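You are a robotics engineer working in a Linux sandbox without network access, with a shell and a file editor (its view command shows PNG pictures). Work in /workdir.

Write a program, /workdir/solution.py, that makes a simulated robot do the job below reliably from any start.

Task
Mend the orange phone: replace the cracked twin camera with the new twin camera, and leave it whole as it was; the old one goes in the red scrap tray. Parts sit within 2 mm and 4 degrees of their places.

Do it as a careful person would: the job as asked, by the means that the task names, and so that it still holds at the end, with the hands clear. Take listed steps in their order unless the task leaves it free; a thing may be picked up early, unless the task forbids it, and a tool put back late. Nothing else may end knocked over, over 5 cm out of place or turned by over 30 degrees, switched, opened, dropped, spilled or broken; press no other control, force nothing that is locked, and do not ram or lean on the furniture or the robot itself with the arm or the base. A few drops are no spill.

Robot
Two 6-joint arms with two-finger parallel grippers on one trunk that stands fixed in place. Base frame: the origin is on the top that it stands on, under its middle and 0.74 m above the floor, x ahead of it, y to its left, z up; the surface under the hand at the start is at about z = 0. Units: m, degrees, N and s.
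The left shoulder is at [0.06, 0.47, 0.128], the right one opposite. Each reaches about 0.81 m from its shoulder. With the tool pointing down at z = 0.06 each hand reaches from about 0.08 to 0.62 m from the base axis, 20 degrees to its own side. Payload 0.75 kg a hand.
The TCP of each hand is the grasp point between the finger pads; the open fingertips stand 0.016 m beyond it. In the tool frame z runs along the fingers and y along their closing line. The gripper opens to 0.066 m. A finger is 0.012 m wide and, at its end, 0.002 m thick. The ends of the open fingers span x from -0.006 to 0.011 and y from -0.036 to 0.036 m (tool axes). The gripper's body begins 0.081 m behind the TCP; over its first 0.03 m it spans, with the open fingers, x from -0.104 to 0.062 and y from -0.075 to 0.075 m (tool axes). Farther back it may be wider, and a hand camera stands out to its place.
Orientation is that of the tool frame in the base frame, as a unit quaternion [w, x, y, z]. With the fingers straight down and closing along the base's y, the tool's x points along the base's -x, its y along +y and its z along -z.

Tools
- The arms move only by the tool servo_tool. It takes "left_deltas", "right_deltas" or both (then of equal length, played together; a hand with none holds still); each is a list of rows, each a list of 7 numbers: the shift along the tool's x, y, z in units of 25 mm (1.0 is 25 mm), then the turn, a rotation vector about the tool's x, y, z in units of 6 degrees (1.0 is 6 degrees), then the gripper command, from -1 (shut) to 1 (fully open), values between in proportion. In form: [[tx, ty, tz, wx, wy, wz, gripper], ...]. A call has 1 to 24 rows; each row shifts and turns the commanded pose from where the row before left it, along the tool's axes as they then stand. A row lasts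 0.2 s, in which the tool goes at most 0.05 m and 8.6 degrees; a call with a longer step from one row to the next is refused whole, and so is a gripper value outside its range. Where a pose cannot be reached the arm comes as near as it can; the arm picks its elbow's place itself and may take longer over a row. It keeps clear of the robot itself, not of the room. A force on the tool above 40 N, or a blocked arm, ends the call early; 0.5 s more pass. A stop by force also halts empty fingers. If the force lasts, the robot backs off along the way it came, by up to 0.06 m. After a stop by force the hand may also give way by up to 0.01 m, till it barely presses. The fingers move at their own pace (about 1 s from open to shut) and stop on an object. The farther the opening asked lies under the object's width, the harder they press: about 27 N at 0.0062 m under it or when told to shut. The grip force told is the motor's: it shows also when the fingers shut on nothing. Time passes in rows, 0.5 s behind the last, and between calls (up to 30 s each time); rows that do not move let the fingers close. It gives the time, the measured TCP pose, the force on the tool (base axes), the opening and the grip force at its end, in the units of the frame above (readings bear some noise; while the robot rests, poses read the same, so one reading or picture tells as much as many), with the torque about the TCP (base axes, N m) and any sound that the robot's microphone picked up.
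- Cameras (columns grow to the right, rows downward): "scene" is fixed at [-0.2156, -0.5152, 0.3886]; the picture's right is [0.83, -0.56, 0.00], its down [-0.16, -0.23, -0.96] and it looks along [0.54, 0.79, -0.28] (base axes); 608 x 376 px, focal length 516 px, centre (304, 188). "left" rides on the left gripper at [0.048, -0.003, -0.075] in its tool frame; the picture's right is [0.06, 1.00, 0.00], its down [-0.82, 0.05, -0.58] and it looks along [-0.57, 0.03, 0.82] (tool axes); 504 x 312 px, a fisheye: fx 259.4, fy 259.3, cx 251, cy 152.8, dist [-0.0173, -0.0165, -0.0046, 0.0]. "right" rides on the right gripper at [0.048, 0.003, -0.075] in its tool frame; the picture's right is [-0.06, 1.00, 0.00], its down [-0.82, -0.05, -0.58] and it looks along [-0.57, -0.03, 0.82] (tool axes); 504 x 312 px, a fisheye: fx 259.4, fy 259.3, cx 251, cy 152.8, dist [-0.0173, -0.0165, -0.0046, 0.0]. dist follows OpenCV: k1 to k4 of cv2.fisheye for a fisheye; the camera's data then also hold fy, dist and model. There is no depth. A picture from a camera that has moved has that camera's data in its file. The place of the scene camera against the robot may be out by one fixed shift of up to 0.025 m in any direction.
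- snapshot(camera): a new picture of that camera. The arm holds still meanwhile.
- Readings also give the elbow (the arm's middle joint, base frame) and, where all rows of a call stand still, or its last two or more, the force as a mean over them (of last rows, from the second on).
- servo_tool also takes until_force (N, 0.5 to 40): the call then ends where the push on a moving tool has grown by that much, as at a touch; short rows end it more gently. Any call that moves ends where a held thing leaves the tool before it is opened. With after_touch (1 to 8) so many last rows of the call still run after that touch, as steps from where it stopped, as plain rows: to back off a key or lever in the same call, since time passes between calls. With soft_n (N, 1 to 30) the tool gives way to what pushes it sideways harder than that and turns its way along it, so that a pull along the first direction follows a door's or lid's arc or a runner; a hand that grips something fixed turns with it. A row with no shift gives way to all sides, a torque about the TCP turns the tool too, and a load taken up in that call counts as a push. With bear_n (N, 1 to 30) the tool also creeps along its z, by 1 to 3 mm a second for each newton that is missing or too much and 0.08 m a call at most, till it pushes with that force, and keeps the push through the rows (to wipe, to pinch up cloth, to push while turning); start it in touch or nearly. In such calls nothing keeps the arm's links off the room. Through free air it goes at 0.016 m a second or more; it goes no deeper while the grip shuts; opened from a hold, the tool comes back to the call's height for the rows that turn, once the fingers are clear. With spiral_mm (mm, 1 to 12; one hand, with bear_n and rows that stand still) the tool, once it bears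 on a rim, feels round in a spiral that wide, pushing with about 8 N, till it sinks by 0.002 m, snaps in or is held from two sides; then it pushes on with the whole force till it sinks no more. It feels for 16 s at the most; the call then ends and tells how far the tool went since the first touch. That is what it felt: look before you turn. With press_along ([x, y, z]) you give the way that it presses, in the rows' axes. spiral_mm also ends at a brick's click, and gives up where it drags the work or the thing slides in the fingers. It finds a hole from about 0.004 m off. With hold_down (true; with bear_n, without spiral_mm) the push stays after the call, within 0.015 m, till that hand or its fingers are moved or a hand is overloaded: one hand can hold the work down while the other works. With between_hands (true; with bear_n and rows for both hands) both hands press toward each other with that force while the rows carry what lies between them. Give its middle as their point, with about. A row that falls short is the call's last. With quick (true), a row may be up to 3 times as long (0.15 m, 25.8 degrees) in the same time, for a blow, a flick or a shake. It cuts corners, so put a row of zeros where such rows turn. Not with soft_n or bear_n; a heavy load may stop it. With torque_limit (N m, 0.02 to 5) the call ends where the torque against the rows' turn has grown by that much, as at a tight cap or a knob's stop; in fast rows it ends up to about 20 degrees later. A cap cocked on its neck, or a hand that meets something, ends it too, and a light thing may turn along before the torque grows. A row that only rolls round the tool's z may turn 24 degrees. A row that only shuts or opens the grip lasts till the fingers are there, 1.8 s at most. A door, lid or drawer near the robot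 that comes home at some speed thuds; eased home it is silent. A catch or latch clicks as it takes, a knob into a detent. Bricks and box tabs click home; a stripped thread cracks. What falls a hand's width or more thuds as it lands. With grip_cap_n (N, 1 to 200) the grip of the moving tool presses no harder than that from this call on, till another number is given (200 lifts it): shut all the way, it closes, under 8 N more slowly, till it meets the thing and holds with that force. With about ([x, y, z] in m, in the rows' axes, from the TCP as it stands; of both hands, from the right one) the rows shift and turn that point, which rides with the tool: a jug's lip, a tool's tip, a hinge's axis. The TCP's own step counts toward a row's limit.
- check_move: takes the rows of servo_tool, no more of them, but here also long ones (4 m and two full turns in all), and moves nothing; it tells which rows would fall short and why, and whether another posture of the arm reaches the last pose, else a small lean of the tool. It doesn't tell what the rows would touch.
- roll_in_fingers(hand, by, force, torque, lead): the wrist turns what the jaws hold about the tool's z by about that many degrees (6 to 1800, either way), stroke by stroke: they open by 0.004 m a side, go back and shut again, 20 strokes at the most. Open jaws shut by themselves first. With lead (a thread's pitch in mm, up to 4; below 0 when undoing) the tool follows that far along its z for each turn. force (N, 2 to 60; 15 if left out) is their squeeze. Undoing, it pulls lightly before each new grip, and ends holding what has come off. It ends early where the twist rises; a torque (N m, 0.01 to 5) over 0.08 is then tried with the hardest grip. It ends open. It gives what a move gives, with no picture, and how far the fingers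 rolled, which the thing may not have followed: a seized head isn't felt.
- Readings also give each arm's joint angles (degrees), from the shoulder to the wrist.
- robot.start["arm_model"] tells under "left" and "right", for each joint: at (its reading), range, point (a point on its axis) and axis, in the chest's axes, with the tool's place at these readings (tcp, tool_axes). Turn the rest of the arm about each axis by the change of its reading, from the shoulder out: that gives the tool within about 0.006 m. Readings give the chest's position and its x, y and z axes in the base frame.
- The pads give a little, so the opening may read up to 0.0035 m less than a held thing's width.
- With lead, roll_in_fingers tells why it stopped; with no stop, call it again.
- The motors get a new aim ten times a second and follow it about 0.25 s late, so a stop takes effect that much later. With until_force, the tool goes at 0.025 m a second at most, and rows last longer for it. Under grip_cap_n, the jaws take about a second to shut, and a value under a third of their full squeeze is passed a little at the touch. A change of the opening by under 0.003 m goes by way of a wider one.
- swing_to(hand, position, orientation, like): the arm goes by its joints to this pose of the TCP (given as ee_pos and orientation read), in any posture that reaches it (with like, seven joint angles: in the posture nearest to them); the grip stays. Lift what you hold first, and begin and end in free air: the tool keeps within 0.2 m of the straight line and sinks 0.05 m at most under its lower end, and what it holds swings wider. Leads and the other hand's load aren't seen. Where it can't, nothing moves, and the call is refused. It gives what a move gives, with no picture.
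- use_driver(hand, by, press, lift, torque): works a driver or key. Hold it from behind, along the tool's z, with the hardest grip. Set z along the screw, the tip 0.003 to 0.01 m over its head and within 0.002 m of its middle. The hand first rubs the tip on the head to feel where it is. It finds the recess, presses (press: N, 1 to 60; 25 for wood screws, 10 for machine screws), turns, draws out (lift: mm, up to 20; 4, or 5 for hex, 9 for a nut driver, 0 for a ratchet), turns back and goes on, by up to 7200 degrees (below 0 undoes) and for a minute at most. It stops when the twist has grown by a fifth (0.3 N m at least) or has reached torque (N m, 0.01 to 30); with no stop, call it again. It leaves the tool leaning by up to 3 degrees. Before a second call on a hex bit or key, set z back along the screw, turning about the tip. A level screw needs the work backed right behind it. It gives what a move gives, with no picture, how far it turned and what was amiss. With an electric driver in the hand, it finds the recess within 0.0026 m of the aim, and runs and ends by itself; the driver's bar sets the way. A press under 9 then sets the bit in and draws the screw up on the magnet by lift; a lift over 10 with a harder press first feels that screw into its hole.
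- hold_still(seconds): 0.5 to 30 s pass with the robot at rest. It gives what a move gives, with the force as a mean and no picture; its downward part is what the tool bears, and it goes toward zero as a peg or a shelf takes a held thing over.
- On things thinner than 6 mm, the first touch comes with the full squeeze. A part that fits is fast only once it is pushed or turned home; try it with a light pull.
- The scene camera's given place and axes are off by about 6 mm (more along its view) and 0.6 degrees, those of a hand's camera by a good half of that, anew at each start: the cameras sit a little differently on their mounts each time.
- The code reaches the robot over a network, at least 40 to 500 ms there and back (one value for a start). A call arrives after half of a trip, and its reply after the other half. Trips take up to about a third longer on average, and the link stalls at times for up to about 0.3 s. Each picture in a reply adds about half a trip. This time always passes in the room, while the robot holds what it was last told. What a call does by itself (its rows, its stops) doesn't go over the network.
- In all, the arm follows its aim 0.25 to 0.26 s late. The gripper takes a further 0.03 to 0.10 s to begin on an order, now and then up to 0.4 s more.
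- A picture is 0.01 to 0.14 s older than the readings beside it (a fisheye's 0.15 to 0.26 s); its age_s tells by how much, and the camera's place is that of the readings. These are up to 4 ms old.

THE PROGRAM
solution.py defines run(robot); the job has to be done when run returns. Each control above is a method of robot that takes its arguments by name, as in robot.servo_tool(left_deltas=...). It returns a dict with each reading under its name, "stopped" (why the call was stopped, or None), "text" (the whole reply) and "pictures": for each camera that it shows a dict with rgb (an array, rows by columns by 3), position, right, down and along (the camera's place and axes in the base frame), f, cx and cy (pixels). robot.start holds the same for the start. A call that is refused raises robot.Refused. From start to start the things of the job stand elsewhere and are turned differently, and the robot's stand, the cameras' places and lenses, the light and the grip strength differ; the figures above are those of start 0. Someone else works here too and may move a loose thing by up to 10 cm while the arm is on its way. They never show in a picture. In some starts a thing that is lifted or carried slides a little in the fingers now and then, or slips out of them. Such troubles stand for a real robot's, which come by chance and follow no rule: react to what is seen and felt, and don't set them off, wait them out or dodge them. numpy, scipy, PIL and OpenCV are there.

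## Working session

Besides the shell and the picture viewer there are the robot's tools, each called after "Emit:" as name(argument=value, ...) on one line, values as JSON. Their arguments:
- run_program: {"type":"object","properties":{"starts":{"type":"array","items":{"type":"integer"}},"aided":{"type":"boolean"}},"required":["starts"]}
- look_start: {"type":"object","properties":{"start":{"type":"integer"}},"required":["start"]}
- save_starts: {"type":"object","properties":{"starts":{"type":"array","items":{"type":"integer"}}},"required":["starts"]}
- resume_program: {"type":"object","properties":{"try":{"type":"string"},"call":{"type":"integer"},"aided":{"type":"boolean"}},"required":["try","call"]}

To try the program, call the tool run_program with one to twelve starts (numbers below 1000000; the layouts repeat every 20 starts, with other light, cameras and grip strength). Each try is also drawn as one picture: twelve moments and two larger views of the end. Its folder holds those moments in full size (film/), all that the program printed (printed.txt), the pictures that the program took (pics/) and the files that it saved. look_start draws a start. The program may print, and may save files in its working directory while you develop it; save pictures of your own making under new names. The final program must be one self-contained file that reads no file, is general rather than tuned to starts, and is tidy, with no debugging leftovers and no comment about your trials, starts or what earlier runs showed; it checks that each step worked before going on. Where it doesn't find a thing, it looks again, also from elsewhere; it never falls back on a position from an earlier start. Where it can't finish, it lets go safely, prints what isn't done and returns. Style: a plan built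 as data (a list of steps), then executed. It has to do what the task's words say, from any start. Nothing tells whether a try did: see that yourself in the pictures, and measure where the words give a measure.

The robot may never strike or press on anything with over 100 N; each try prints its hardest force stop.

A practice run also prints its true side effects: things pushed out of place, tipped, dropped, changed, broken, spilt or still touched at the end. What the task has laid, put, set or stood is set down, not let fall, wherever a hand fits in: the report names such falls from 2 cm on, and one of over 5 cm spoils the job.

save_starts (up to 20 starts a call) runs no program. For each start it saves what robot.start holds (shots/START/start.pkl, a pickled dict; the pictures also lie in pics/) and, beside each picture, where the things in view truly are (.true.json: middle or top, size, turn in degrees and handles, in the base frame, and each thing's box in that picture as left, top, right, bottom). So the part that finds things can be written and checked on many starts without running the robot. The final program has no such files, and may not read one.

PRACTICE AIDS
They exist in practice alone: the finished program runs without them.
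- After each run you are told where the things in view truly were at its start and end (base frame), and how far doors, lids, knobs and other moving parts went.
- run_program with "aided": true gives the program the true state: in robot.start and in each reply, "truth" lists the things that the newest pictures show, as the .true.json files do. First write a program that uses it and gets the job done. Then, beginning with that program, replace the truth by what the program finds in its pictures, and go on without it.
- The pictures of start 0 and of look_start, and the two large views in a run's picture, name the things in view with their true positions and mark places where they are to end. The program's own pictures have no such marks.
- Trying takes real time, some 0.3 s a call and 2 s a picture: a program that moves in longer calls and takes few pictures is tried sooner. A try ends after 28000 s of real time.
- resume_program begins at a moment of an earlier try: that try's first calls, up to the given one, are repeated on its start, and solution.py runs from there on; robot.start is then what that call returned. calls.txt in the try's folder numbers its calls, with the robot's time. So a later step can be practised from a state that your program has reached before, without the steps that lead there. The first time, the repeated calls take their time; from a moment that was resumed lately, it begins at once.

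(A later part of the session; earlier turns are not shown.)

View /workdir/dev/a.png

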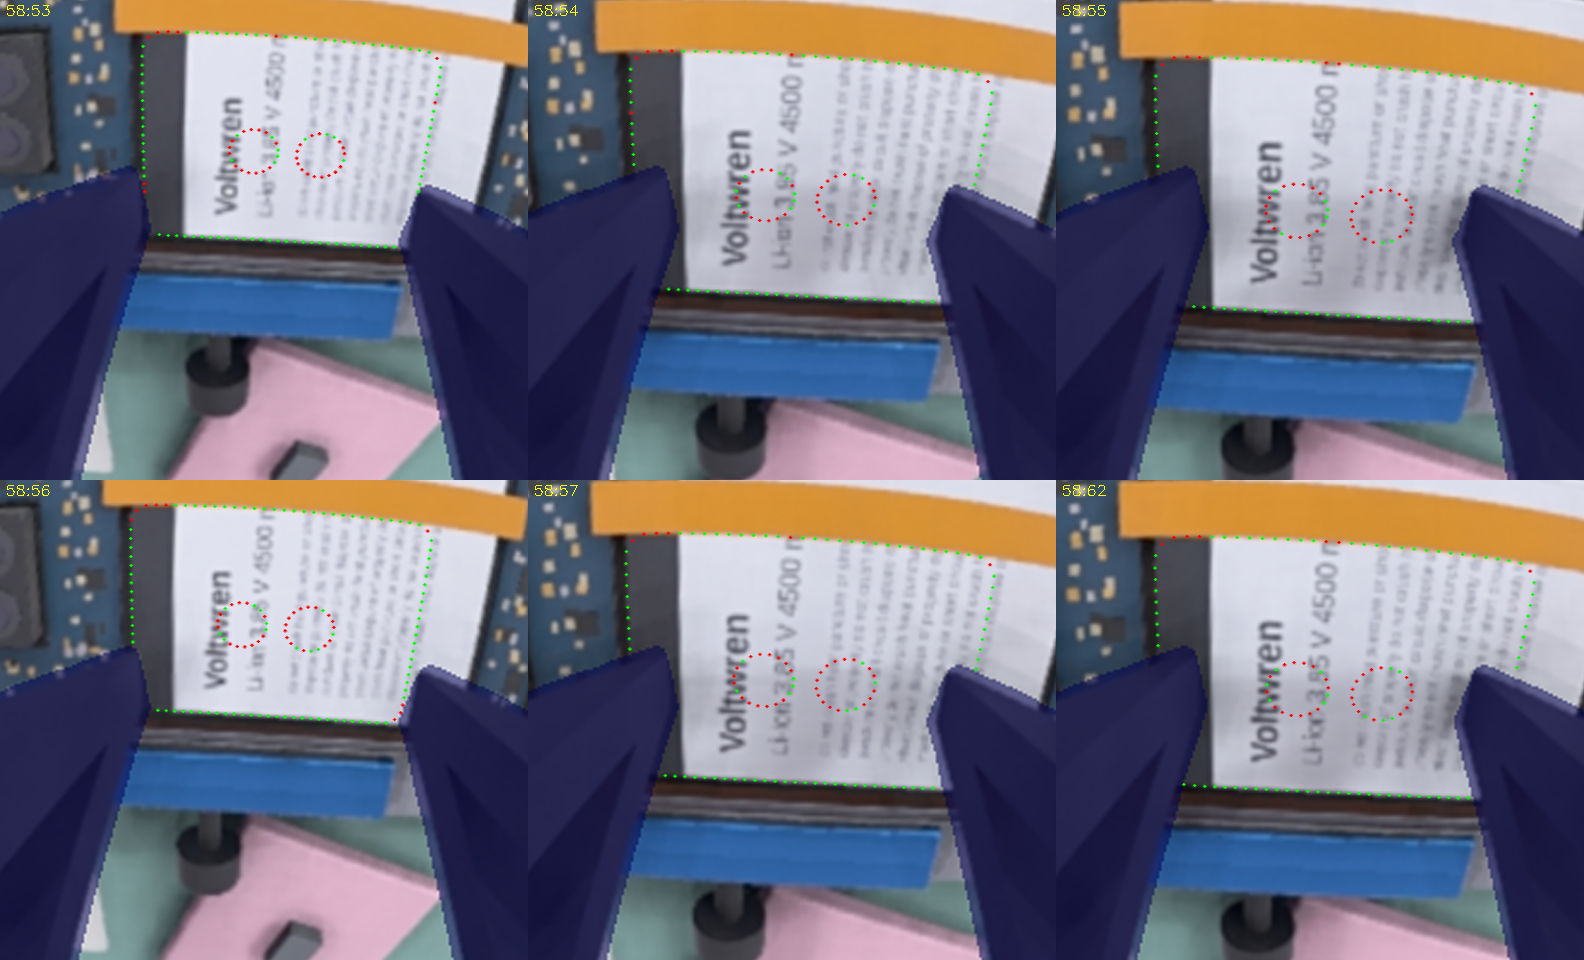

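```bash
cd /workdir; wc -l src/*.py; cat src/a_geom.py src/b_see.py
```

```text
   87 src/a_geom.py
  303 src/b_see.py
  170 src/c_arm.py
   45 src/d_shapes.py
  551 src/e_job.py
   58 src/x_exp1.py
   20 src/x_exp2.py
   50 src/x_exp3.py
   30 src/x_exp4.py
   95 src/x_log.py
   40 src/x_test.py
 1449 total
from collections import namedtuple
from itertools import repeat

import cv2
import numpy as np
from scipy.optimize import least_squares
from scipy.spatial.transform import Rotation

inv = np.linalg.inv
norm = np.linalg.norm
MM = 0.001


# ---------------------------------------------------------------- poses

def pose(position=(0, 0, 0), turn=(0, 0, 0)):
    """4 x 4 pose from a position and a rotation vector or matrix."""
    T = np.eye(4)
    turn = np.asarray(turn, float)
    T[:3, :3] = turn if turn.ndim == 2 else Rotation.from_rotvec(turn).as_matrix()
    T[:3, 3] = position
    return T


def flat(x, y, z=0.0, yaw=0.0):
    """Pose of a thing that lies level."""
    return pose((x, y, z), (0, 0, yaw))


def raised(T, dz):
    return pose((0, 0, dz)) @ T


def twist(T):
    """Position and rotation vector of a pose."""
    return np.r_[T[:3, 3], Rotation.from_matrix(T[:3, :3]).as_rotvec()]


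def gap(A, B):
    """Shift and turn from pose A to pose B, in the axes that both are given in."""
    return np.r_[B[:3, 3] - A[:3, 3], Rotation.from_matrix(B[:3, :3] @ A[:3, :3].T).as_rotvec()]


def nudged(T, step):
    """Pose T, shifted and turned about its own origin by a step as gap gives it."""
    return pose(T[:3, 3] + step[:3], Rotation.from_rotvec(step[3:]).as_matrix() @ T[:3, :3])


def apply(T, points):
    return np.asarray(points) @ T[:3, :3].T + T[:3, 3]


def yaw_of(T):
    return np.arctan2(T[1, 0], T[0, 0])


def tilt_of(T):
    return np.arccos(np.clip(T[2, 2], -1, 1))


def levelled(T, z):
    return flat(T[0, 3], T[1, 3], z, yaw_of(T))


def level_grid(centre, count, step):
    """Points of a level square grid, count steps each way from its centre."""
    i, j = np.mgrid[-count:count + 1, -count:count + 1] * step
    return centre + np.stack([i, j, 0 * i], -1)


def squared(matrix):
    """The rotation nearest to a matrix."""
    u, _, v = np.linalg.svd(matrix)
    return u @ v


def read_pose(reply, side):
    w, x, y, z = reply[side + '_orientation']
    return pose(reply[side + '_ee_pos'], Rotation.from_quat([x, y, z, w]).as_matrix())


def doubt(sideways, height, tilt, yaw):
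    """Six tolerances from four, given in mm and degrees."""
    return np.r_[np.array([sideways, sideways, height]) * MM, np.radians([tilt, tilt, yaw])]


FINGERS_DOWN = pose(turn=(0, np.pi, 0))


# ---------------------------------------------------------------- pictures and outlines

BRIGHT = np.array([1, 1, 1]) / 3
WARM = np.array([0.7, 0, -0.7])
RED = np.array([0.7, -0.7, 0])
NOT_GREEN = np.array([1, -2, 1.0])
MAUVE = np.array([0.7, -2, 1.3])

SIDES = (1, -1)
CORNERS = [(a, b) for a in SIDES for b in SIDES]

Fit = namedtuple('Fit', 'place share count spread')


def rounded(box, z, spacing):
    """Points and outward normals round a level box (x, y, half x, half y, corner radius)."""
    cx, cy, hx, hy, r = box
    points, normals = [], []
    for axis, half, span in ((0, hx, hy - r), (1, hy, hx - r)):
        count = int(round(2 * span / spacing))
        for side in (1, -1):
            for t in (np.arange(count) + 0.5) / max(count, 1) * 2 - 1:
                points.append(np.roll([side * half, t * span], axis))
                normals.append(np.roll([side, 0], axis))
    count = 4 * int(round(r * np.pi / 2 / spacing))
    for angle in (np.arange(count) + 0.5) / max(count, 1) * 2 * np.pi:
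        n = np.array([np.cos(angle), np.sin(angle)])
        points.append(n * r + np.sign(n) * [hx - r, hy - r])
        normals.append(n)
    count = len(points)
    return np.c_[np.array(points) + [cx, cy], np.full(count, z)], np.c_[np.array(normals), np.zeros(count)]


def outside(points, box):
    """Signed distance of points from a level box, seen from above."""
    cx, cy, hx, hy, r = box
    q = np.abs(points[..., :2] - [cx, cy]) - [hx - r, hy - r]
    return norm(np.maximum(q, 0), axis=-1) + np.minimum(q.max(-1), 0) - r


class Shape:
    """The edges by which a thing is known, and the blocks with which it hides things. All in mm.

    An edge is (box, top, foot, tints, spacing, keep). Its inside has more of a tint than its outside.
    Where the edge faces the camera, it shows at the height of its foot; without a foot it is left out there.
    A block is (box, foot, top). The edges look the same after a turn by period.
    Where the thing is expected, it counts as seen if more than the share enough of its edges is found
    and it has its hue. A thing with a face is searched for by that.
    """

    def __init__(self, edges, blocks, hue=None, face=None, period=np.pi, enough=0.7):
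        parts = []
        for box, top, foot, tints, spacing, *keep in edges:
            p, n = rounded(box, top, spacing)
            if keep:
                wanted = keep[0](p)
                p, n = p[wanted], n[wanted]
            parts.append((p * MM, n, np.full(len(p), np.nan if foot is None else foot * MM),
                          np.tile(np.resize(tints, (3, 3)), (len(p), 1, 1)), np.full(len(p), len(parts))))
        self.points, self.normals, self.feet, self.tints, self.groups = map(np.concatenate, zip(*parts))
        self.blocks = [(np.array(box) * MM, foot * MM, top * MM) for box, foot, top in blocks]
        self.border = self.points[self.groups == 0]
        self.radius = norm(self.border[:, :2], axis=1).max()
        self.top = max(top for _, _, top in self.blocks)
        self.hue, self.face, self.period, self.enough = hue, face, period, enough

    def distance(self, place, points):
        """How far points lie beside the thing, seen from above."""
        return np.min([outside(apply(inv(place), points), box) for box, _, _ in self.blocks], axis=0)

    def hides(self, points, eye, margin):
        hidden = np.zeros(len(points), bool)
        for box, foot, top in self.blocks:
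            for z in np.linspace(foot, top, 2 + int((top - foot) / 0.004)):
                share = (z - points[:, 2]) / (eye[2] - points[:, 2])
                crossing = points + share[:, None] * (eye - points)
                hidden |= (top > points[:, 2] + 0.5 * MM) & (share > 0) & (outside(crossing, box) < margin)
        return hidden

    def outline(self, place, eye, others=()):
        """Points, normals, tangents and tints of the edges in sight. others: shapes and their places on this thing."""
        own = apply(inv(place), eye)
        points = self.points.copy()
        facing = ((own - points) * self.normals).sum(1) > 0
        points[facing, 2] = self.feet[facing]
        seen = ~np.isnan(points[:, 2]) & ~self.hides(self.points, own, 0.5 * MM)
        for shape, there in others:
            seen &= ~shape.hides(apply(inv(there), np.nan_to_num(points)), apply(inv(there), own), 1.2 * MM)
        normals = self.normals[seen]
        return points[seen], normals, np.cross([0, 0, 1], normals), self.tints[seen]


class Face:
    """The top of a twin camera: plain dark grey, with two violet lenses. A cracked lens shows white."""

    POINTS = MM * np.array(
        [(r * np.cos(a), r * np.sin(a) + b * 7, 6) for r in (2.5, 5.8) for b in SIDES for a in np.arange(8) * np.pi / 4]
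        + [(a * 6, b * 13, 6) for a, b in CORNERS])    # eight on each lens, then those on the body

    def __init__(self, cracked):
        self.cracked = cracked

    def likeness(self, tones):
        """From 0 to 1. tones: those at the points, along the first axis; NaN where hidden."""
        tone = np.median(tones[16:], axis=0)
        dark_grey = (np.abs(tone[..., 0] - 3.65) < 0.65) & (norm(tone[..., 1:] - 0.05, axis=-1) < 0.19)
        contrasts = tones - tone
        plain = np.exp(-((contrasts[16:] / [0.4, 0.09, 0.07]) ** 2).sum(-1)).mean(0)
        lenses = contrasts[:16].reshape(2, 8, *tone.shape)
        white = np.clip(lenses[..., 0] / 0.5 - 1, 0, 1).mean(1)
        violet = np.clip(lenses[..., 1:].sum(-1) / 0.1, 0, 1).mean(1) * (1 - white)
        marks = (white * violet[::-1]).max(0) if self.cracked else violet.prod(0)
        return np.nan_to_num(dark_grey * plain * np.sqrt(marks))


# Corners of a finger's outline in the tool frame, y from its pad: outer edge (2), tip (2), inner edge.
FINGER = np.array([[14.92, 18.67, -22.75], [7.65, 1.6, 15], [9.5, 0, 15.4], [-2.4, -0.05, 15.45], [-26, 6.5, -49]]) * MM
TIP = np.array([2.6, 0, 15.4]) * MM


class Fingers:
    """The outline of both fingers at one opening."""

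    def __init__(self, opening):
        self.opening = opening

    def corners(self, side):
        return (FINGER + [0, self.opening / 2, 0]) * [1, side, 1]

    def outline(self, *_):
        parts = []
        for side in (1, -1):
            c = self.corners(side)
            for a, b, out, count in ((0, 1, (1, side, 0.3), 30), (2, 3, (0, -side, 0), 14), (3, 4, (0.3, -side, 0), 40)):
                edge = c[b] - c[a]
                points = c[a] + np.linspace(0.2 if a == 2 else 0.1, 0.88, count)[:, None] * edge
                parts.append((points, np.tile(out, (count, 1)), np.tile(edge / norm(edge), (count, 1)),
                              np.tile(-BRIGHT, (count, 1, 1))))
        return tuple(map(np.concatenate, zip(*parts)))


class Picture:
    """A picture of the hand's fisheye camera, taken from the given pose."""

    DIRECTIONS = 24

    def __init__(self, data, camera):
        self.camera = camera
        self.focal = np.array([data['f'], data['fy']])
        self.centre = np.array([data['cx'], data['cy']])
        self.bend = np.r_[np.array(data['dist'])[::-1], 1]
        self.rgb = cv2.GaussianBlur(np.float32(data['rgb']), (0, 0), 0.7)
        lit = np.uint8(data['rgb'].max(-1) > 5)
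        self.rgb *= 130 / np.percentile(self.rgb.mean(-1)[lit > 0], 75)
        lit = cv2.morphologyEx(lit, cv2.MORPH_CLOSE, np.ones((15, 15), np.uint8))
        self.clear = cv2.erode(lit, np.ones((7, 7), np.uint8), borderValue=0)

    def project(self, place, points):
        points = apply(inv(self.camera) @ place, points)
        r = np.hypot(points[..., 0], points[..., 1]) + 1e-12
        angle = np.minimum(np.arctan2(r, points[..., 2]), 1.35)
        return self.centre + self.focal * points[..., :2] * (angle * np.polyval(self.bend, angle ** 2) / r)[..., None]

    def mask_fingers(self, tool, opening):
        for side in (1, -1):
            c = Fingers(opening).corners(side)
            wing = [0, side * 0.08, 0]
            ring = np.array([c[0] + wing + [0.01, 0, 0], c[0], c[1], c[3], c[4] + (c[4] - c[3]) * 0.15,
                             c[4] + wing + [0, 0, -0.03]])
            line = np.vstack([np.linspace(a, b, 12) for a, b in zip(ring, np.roll(ring, -1, 0))])
            polygon = np.int32(np.round(self.project(tool, line)))
            cv2.fillPoly(self.clear, [polygon], 0)
            cv2.polylines(self.clear, [polygon], True, 0, 5)

    def sample(self, pixels):
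        return cv2.remap(self.rgb, np.float32(pixels), None, cv2.INTER_CUBIC)

    def shows(self, pixels):
        return cv2.remap(self.clear, np.float32(pixels), None, cv2.INTER_NEAREST) > 0

    def tones(self, pixels):
        """Logarithms of the brightness, and of red and of blue over green; NaN where the view is hidden."""
        tones = np.log(np.maximum(self.sample(pixels), 5)) @ np.float32([BRIGHT, [1, -1, 0], [0, -1, 1]]).T
        return np.where(self.shows(pixels)[..., None], tones, np.nan)

    def hues(self, pixels):
        return self.tones(pixels)[..., 1:]

    def likeness(self, face, place):
        return float(face.likeness(self.tones(self.project(place, face.POINTS[None]))[0]))

    def has_hue(self, shape, place):
        if shape.hue is None:
            return True
        pixels = self.project(place, np.array([shape.border * [k, k, 1] for k in (0.45, 0.6, 0.75)]))
        seen = self.shows(pixels)
        if not seen.any():
            return False
        hue = np.median(self.hues(pixels)[seen], axis=0)
        return min(norm(hue - vividness * np.array(shape.hue)) for vividness in (0.75, 1, 1.25, 1.5)) < 0.22

    def edges(self, place, outline, reach):
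        """For each outline point in view: the nearest fitting edge within reach pixels, and its strength."""
        points, normals, tangents, tints = outline
        at = self.project(place, points)
        along = self.project(place, points + tangents * 1e-4) - at
        along /= norm(along, axis=1, keepdims=True) + 1e-12
        across = along[:, ::-1] * [1, -1]
        across *= np.sign((across * (self.project(place, points + normals * 1e-4) - at)).sum(1))[:, None]
        steps = np.arange(-reach - 1, reach + 1.01, 0.25)
        line = at[:, None] + steps[:, None] * across[:, None]
        profile = sum(self.sample(line + k * along[:, None]) for k in (-1, 0, 1)) @ tints.transpose(0, 2, 1) / 3
        slope, steps = (profile[:, :-4] - profile[:, 4:]).max(-1), steps[2:-2]
        peaks = (slope[:, 1:-1] >= slope[:, :-2]) & (slope[:, 1:-1] > slope[:, 2:])
        merit = np.where(peaks, slope[:, 1:-1] / (1 + (steps[1:-1] / reach) ** 2), -1)
        best, row = merit.argmax(1) + 1, np.arange(len(points))
        a, b, c = (slope[row, best + k] for k in (-1, 0, 1))
        offset = steps[best] + 0.125 * (a - c) / np.minimum(a - 2 * b + c, -1e-6) * (merit.max(1) > 0)
        found = at + offset[:, None] * across
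        view = self.shows(at[None])[0]
        strength = np.where(self.shows(found[None])[0] & (merit.max(1) > 0), b, 0)
        return points[view], found[view], across[view], strength[view]

    def fit(self, shape, prior, doubt, reach, others=()):
        """Fit a shape to edges within reach pixels. doubt is how far it may lie from the prior, in its own axes."""
        place, pull = prior, np.diag(1 / np.array(doubt) ** 2)
        for reach in [reach] + [r for r in (14, 10, 6, 4, 2.5) if r < reach] + [2]:
            outline = shape.outline(place, self.camera[:3, 3], others)
            if len(outline[0]) < 8 or self.shows(self.project(place, outline[0])[None]).sum() < 8:
                return Fit(prior, 0.0, 0, inv(pull))
            points, found, across, strength = self.edges(place, outline, reach)
            trust = np.clip((strength - 2) / 6, 0, 1)
            moves = np.array([points + d for d in np.eye(3) * 1e-5] + [points + np.cross(d, points) for d in np.eye(3) * 1e-5])
            for width in (reach / 2, reach / 4, reach / 6, reach / 6):
                at = self.project(place, points)
                miss = ((at - found) * across).sum(1)
                slopes = ((self.project(place, moves) - at) * across).sum(2) / 1e-5
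                weighted = slopes * trust / (1 + (miss / width) ** 2) ** 2 / 0.6 ** 2
                spread = inv(weighted @ slopes.T + pull)
                step = -spread @ (weighted @ miss + pull @ twist(inv(prior) @ place))
                place = place @ pose(step[:3], step[3:])
        good = (np.abs(miss) < 0.8) & (strength > 3.5)
        return Fit(place, good.mean(), int(good.sum()), spread)

    def candidates(self, shape, centre, radius, count=6):
        """The level places within radius of a point at which the picture looks most like the shape."""
        step = max(shape.radius / 30, norm(centre - self.camera[:3, 3]) / 200, radius / 130)
        rim, inner = int(shape.radius / step) + 2, int(radius / step) + 1
        size = 2 * inner + 1
        grid = level_grid(centre, inner + rim, step)

        def windows(maps, turn, points):
            cells = np.round(apply(turn, points) / step).astype(int) + rim
            return [image[i:i + size, j:j + size] for image, (i, j, _) in zip(maps, cells)]

        def by_face(turn):
            return shape.face.likeness(np.array(windows(repeat(tones), turn, shape.face.POINTS)))

        def by_edges(turn):
            normals = apply(turn, shape.normals[::2])
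            ways = np.round(np.arctan2(normals[:, 1], normals[:, 0]) / (2 * np.pi) * self.DIRECTIONS).astype(int)
            maps = [answers[group][way % self.DIRECTIONS] for group, way in zip(shape.groups[::2], ways)]
            return sum(windows(maps, turn, shape.points[::2]))

        if shape.face:
            tones = self.tones(self.project(np.eye(4), grid + [0, 0, shape.top]))
        else:
            answers = [self.edge_maps(grid + [0, 0, shape.points[k, 2]], shape.tints[k])
                       for k in np.unique(shape.groups, return_index=True)[1]]
        best, best_yaw = np.zeros((2, size, size), np.float32)
        for yaw in np.arange(0, shape.period, 1.5 * step / shape.radius):
            score = (by_face if shape.face else by_edges)(flat(0, 0, 0, yaw))
            best_yaw[score > best] = yaw
            best = np.maximum(best, score)
        peaks = np.argwhere((best > 0) & (best == cv2.dilate(best, np.ones((9, 9), np.uint8))))
        peaks = peaks[np.argsort(-best[tuple(peaks.T)])[:count]]
        return [flat(*grid[i + rim, j + rim], best_yaw[i, j]) for i, j in peaks]

    def edge_maps(self, grid, tints):
        """For each direction of an outward normal: how well each point of a level grid suits such an edge."""
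        pixels = self.project(np.eye(4), grid)
        image, seen = np.float32(self.sample(pixels) @ tints.T), self.shows(pixels)
        gx, gy = (cv2.Sobel(image, cv2.CV_32F, k, 1 - k) / 8 for k in (0, 1))
        size, maps = np.hypot(gx, gy) + 1e-6, []
        for angle in np.arange(self.DIRECTIONS) * 2 * np.pi / self.DIRECTIONS:
            agreement = np.clip(-(gx * np.cos(angle) + gy * np.sin(angle)) / size, 0, 1) ** 8
            answer = np.where(seen, (agreement * size / (size + 4)).max(-1), 0.2)
            maps.append(cv2.blur(cv2.dilate(np.float32(answer), np.ones((3, 3), np.uint8)), (3, 3)))
        return maps


def camera_mount(data, tool, opening):
    """The camera's pose in the tool frame, put right by how the open fingers show in its picture, and how well they fit."""
    given = pose(data['position'], squared(np.array([data['right'], data['down'], data['along']]).T))
    picture = Picture(data, inv(tool) @ given)
    fingers = Fingers(opening)
    fits = [picture.fit(fingers, pose(shift), doubt(4, 4, 0.35, 0.35), 14)
            for shift in np.vstack([np.zeros(3), np.eye(3), -np.eye(3)]) * 5 * MM]
    best = max(fits, key=lambda fit: fit.share)
    best = picture.fit(fingers, pose(best.place[:3, 3]), doubt(4, 4, 0.35, 0.35), 4)
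    return inv(best.place) @ picture.camera, best.share
```

```bash
cd /workdir; cat src/c_arm.py src/d_shapes.py
```

```text
# ---------------------------------------------------------------- the arm

JOINTS = [0, 1, 3, 4, 5, 6]
FULL_OPENING = 0.066
ROW_UNITS = np.repeat([0.025, np.radians(6)], 3)
MOST_ROWS = 24


class Trouble(Exception):
    """A step did not come out as it should."""


class Chain:
    """Kinematics of one arm."""

    def __init__(self, start, side):
        model, chest = start['arm_model'][side], np.array(start['chest position'])
        self.zero = np.radians(model['at'])[JOINTS]
        self.pivots = np.array(model['point'])[JOINTS] + chest
        self.axes = np.array(model['axis'])[JOINTS]
        self.axes /= norm(self.axes, axis=1, keepdims=True)
        self.tool = pose(model['tcp'] + chest, squared(np.array(model['tool_axes']).T))

    def forward(self, q):
        """The tool's pose and the Jacobian."""
        T, axes, pivots = np.eye(4), [], []
        turns = Rotation.from_rotvec(self.axes * (q - self.zero)[:, None]).as_matrix()
        for axis, pivot, turn in zip(self.axes, self.pivots, turns):
            axes.append(T[:3, :3] @ axis)
            pivots.append(apply(T, pivot))
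            T = T @ pose(pivot - turn @ pivot, turn)
        T = T @ self.tool
        return T, np.hstack([np.cross(axes, T[:3, 3] - np.array(pivots)), axes]).T

    def solve(self, target, q):
        for _ in range(40):
            T, J = self.forward(q)
            miss = gap(T, target)
            if np.abs(miss).max() < 1e-6:
                break
            step = np.linalg.solve(J.T @ J + 1e-6 * np.eye(6), J.T @ miss)
            q = q + step * min(1, 0.3 / np.abs(step).max())
        return q


class Arm:
    """One arm. Its pose is the reading, put right by the joints' zero errors.

    A joint stays put while its command lies within a band round it, so commands are set beyond that band.
    The band is learnt as the arm moves.
    """

    SCATTER = np.radians([0.06, 0.08, 0.09, 0.11, 0.13, 0.13])
    LEAST = np.radians([-170, -21, 10, -170, -100, -170])    # the upper arm may not lean far back, nor the elbow stretch
    SHOULDER = np.eye(6)[1]

    def __init__(self, robot, side):
        self.robot, self.side = robot, side
        self.chain = Chain(robot.start, side)
        self.shoulder = self.chain.pivots[0, :2]
        self.opening = FULL_OPENING
        self.zero_errors = np.zeros(6)
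        self.middle = np.radians([0, -0.65, 0.05, 0.1, 0, 0])
        self.half = np.radians([0.15, 1.05, 0.38, 0.22, 0.2, 0.18])
        self.kick = np.radians([[0.15, 0.25, 0.2, 0.28, 0.25, 0.25]] * 2)
        self.sounds = ''
        self.read(robot.start)
        self.aim = read_pose(robot.start, side)

    def read(self, reply):
        self.reply = reply
        rough = np.radians(reply[self.side + '_joint angles'])[JOINTS]
        self.q = self.chain.solve(read_pose(reply, self.side), rough) + self.zero_errors
        self.pose = self.chain.forward(self.q)[0]
        self.width = reply[self.side + '_width']

    def command(self, q, side=0):
        """The command that brings the joints to q from that side. The shoulder's band grows with its load."""
        load = np.radians(norm(self.chain.forward(q)[0][:2, 3] - self.shoulder) - 0.45) * self.SHOULDER
        return q + self.middle - 2.3 * load + side * (self.half + 1.7 * load)

    def play(self, commands):
        """Send a row for each set of joint commands, and more where a step is too long."""
        aims = [self.aim]
        for q in commands:
            last = aims[-1]
            step = gap(last, self.chain.forward(q - self.zero_errors)[0])
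            count = int(max(norm(step[:3]) / 0.045, norm(step[3:]) / 0.14)) + 1
            aims += [nudged(last, step * (k + 1) / count) for k in range(count)]
        for first in range(1, len(aims), MOST_ROWS):
            batch = aims[first:first + MOST_ROWS]
            rows = [(twist(inv(a) @ b) / ROW_UNITS).tolist() + [2 * self.opening / FULL_OPENING - 1]
                    for a, b in zip([self.aim] + batch, batch)]
            self.read(self.robot.servo_tool(**{self.side + '_deltas': rows}))
            self.sounds += ' ' + str(self.reply.get('heard') or '')
            self.aim = batch[-1]
            if self.reply['stopped']:
                self.aim = read_pose(self.reply, self.side)
                raise Trouble(self.reply['stopped'])

    def grip(self, opening):
        """Move the fingers, with every joint in the middle of its band."""
        self.opening = opening
        self.play([self.command(self.q)] * 2)

    def move(self, target, pace=0.025):
        """Go along a straight line, pace metres a row, and slow down at the end."""
        path, step = [self.q], gap(self.pose, target)
        count = int(max(norm(step[:3]) / pace, norm(step[3:]) / 0.11)) + 1
        for share in np.r_[1:count, count - 0.4, count - 0.1, count] / count:
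            path.append(self.chain.solve(nudged(self.pose, step * share), path[-1]))
        strained = path[-1] < np.minimum(self.LEAST, self.q - 0.01)
        if strained.any() or norm(gap(self.chain.forward(path[-1])[0], target)) > MM:
            raise Trouble('a pose is out of reach')
        commands, trail, side = [], self.q, np.zeros(6)
        for q in path[1:]:
            going = np.abs(q - trail) > self.SCATTER
            side, trail = np.where(going, np.sign(q - trail), side), np.where(going, q, trail)
            commands.append(self.command(q, side))
        self.play(commands)
        short = np.clip(path[-1] - self.q, -0.012, 0.012)
        self.middle = self.middle + 0.35 * short
        self.half = np.clip(self.half + 0.12 * side * short, np.radians(0.1), np.radians(2))

    def dip(self, depth, pace=0.0012):
        """Go down (or up) a few millimetres by the shoulder alone, which keeps the tool steadiest sideways."""
        turn = self.SHOULDER * -depth / self.chain.forward(self.q)[1][2, 1]
        count = int(abs(depth) / pace) + 1
        self.play([self.command(self.q + turn * k / count, np.sign(turn)) for k in range(count + 1)])

    def settle(self, target, slack, carried=np.eye(4), floor=None, tries=24):
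        """Tap single joints till the carried frame lies within the slack of the target (3 shifts, 3 turns).

        With a floor, the sideways miss is judged where a dip would bring that frame down to this height.
        """
        for left in range(tries, -1, -1):
            here, J = self.pose @ carried, self.chain.forward(self.q)[1]
            J[:3] += np.cross(J[3:].T, here[:3, 3] - self.pose[:3, 3]).T
            miss = gap(here, target)
            if floor is not None:
                drift = J[:2, 1] / J[2, 1]
                miss[:2] += drift * (here[2, 3] - floor)
                J[:2] -= np.outer(drift, J[2])
            miss, J = miss / slack, J / np.array(slack)[:, None]
            if np.abs(miss).max() <= 1 or not left:
                return np.abs(miss).max() <= 1
            if left % 8 == 0 and np.abs(miss[3:]).max() > 1.5:
                self.move(target @ inv(carried), pace=0.004)
                continue
            options = []
            for choice in range(1, 64):
                used = [j for j in range(6) if choice >> j & 1]
                step, sway = np.zeros(6), (J[:, used] ** 2).sum(0)
                step[used] = np.linalg.solve(J[:, used].T @ J[:, used] + np.diag(0.003 * sway), J[:, used].T @ miss)
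                cost = ((J @ step - miss) ** 2).sum() + sway @ (self.SCATTER[used] ** 2 + (0.25 * step[used]) ** 2)
                options.append((cost, choice, step))
            self.tap(min(options)[2])

    def tap(self, step):
        """Turn joints by small steps with a short kick beyond their bands."""
        before, side = self.q, np.sign(step)
        way = (side > 0).astype(int), np.arange(6)
        kick = side * self.kick[way] + np.clip(step, -0.006, 0.006)
        self.play([self.command(before + step, side) + kick, self.command(before + step)])
        short = step - (self.q - before)
        self.kick[way] = np.clip(self.kick[way] + side * np.clip(0.6 * short, -0.002, 0.002), -0.004, 0.016)
        strayed = (side == 0) & (np.abs(short) > 1.5 * self.SCATTER)
        self.middle = self.middle + 0.5 * short * strayed


# ---------------------------------------------------------------- the things, in mm, x along the phone

GREY, PINK, DEEP_RED, ORANGE, MAT_GREEN = (0.03, 0.04), (0.31, 0.1), (0.78, -0.07), (0.69, -0.71), (-0.25, -0.07)


def disc(x, y, r):
    return x, y, r, r, r


BASE_PLATE = (0, 0, 95.05, 65.05, 8.7)
JAWS = [(-0.3, b * 51.2, 44.7, 8.2, 1) for b in SIDES]
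HOLDER_EDGES = ([(BASE_PLATE, 12.1, None, NOT_GREEN, 3.5, lambda p: np.abs(p[:, 1]) > 56),
                 (BASE_PLATE, 12.1, None, MAUVE, 3.5, lambda p: np.abs(p[:, 1]) <= 56)]
                + [(jaw, 20.8, None, -WARM, 3) for jaw in JAWS]
                + [(disc(a * 82.9, b * 53.95, 4), 13.7, 13.7, BRIGHT, 2.5) for a, b in CORNERS])
JAW_ENDS = [(jaw, 20.8, 20.8, -WARM, 1.2, lambda p: np.abs(p[:, 0]) > 44.2) for jaw in JAWS]
HOLDER_BLOCKS = ([(BASE_PLATE, 0, 12), ((0, 0, 81, 40, 11), 12, 20.5), ((0, 78, 10, 17, 1), 5, 25)]
                 + [(jaw, 12, 20.8) for jaw in JAWS])
INNER_EDGES = ([((-24.4, 0, 32.6, 31, 0), 22, 22, BRIGHT, 3, lambda p: np.abs(p[:, 1] + 20) > 6),    # battery label
                ((-20.2, -20, 42.3, 4.4, 0), 22.3, 22.3, WARM, 3, lambda p: p[:, 0] < 20),           # ribbon
                ((47, 0, 10.1, 17.15, 0), 20.3, 20.3, WARM, 2)]                                      # camera pocket
               + [(disc(47 + a * 20, b * 27, 1.8), 20.7, 20.7, WARM, 1.4) for a, b in CORNERS])
HOLDER = Shape(HOLDER_EDGES, HOLDER_BLOCKS)
PHONE = Shape(HOLDER_EDGES + JAW_ENDS + INNER_EDGES, HOLDER_BLOCKS, enough=0.6)

LID, KNOB = (0, 0, 78, 37, 9.2), disc(-3.9, 0, 16.8)
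COVER = Shape(
    edges=[(LID, 1.5, 1.5, WARM, 3), ((47.1, 0, 13.3, 20.4, 3.6), 5.6, 1.5, -WARM, 2.5), (KNOB, 17.3, None, -WARM, 2.5)],
    blocks=[(LID, 0, 1.5), ((47.1, 0, 12.5, 19.6, 3.6), 1.5, 5.6), (KNOB, 1.5, 17.3)], hue=ORANGE, period=2 * np.pi)

SHEET = (0, 0, 24, 31, 4.3)
BRACKET = Shape(
    edges=[(SHEET, 1, 1, BRIGHT, 2)] + [(disc(0, b * 7, 5.07), 5.5, 6, -BRIGHT, 1.5) for b in SIDES],
    blocks=[(SHEET, 0, 1), ((0, 0, 11, 18, 2), 1, 5.4)], hue=GREY)

BODY = (0, 0, 7.95, 15, 1.9)
CAMERAS = {name: Shape([(BODY, 6, 6, (-BRIGHT, WARM, -RED), 1)], [(BODY, 0, 6)], GREY, Face(cracked), enough=0.45)
           for name, cracked in (('cracked camera', True), ('new camera', False))}
SUNK_CAMERA = Shape([(BODY, 6, 1.2, (BRIGHT, WARM), 1)], [(BODY, 0, 6)], GREY, enough=0.45)

SLAB, RIM = (0, 0, 35, 40, 3), (0, 0, 42.5, 55, 8)
REST = Shape([(SLAB, 7, 0, NOT_GREEN, 2.5)], [(SLAB, 0, 7), (BODY, 7, 15)], PINK)
TRAY = Shape([(RIM, 22, None, RED, 3)], [(RIM, 0, 4)], DEEP_RED)
```

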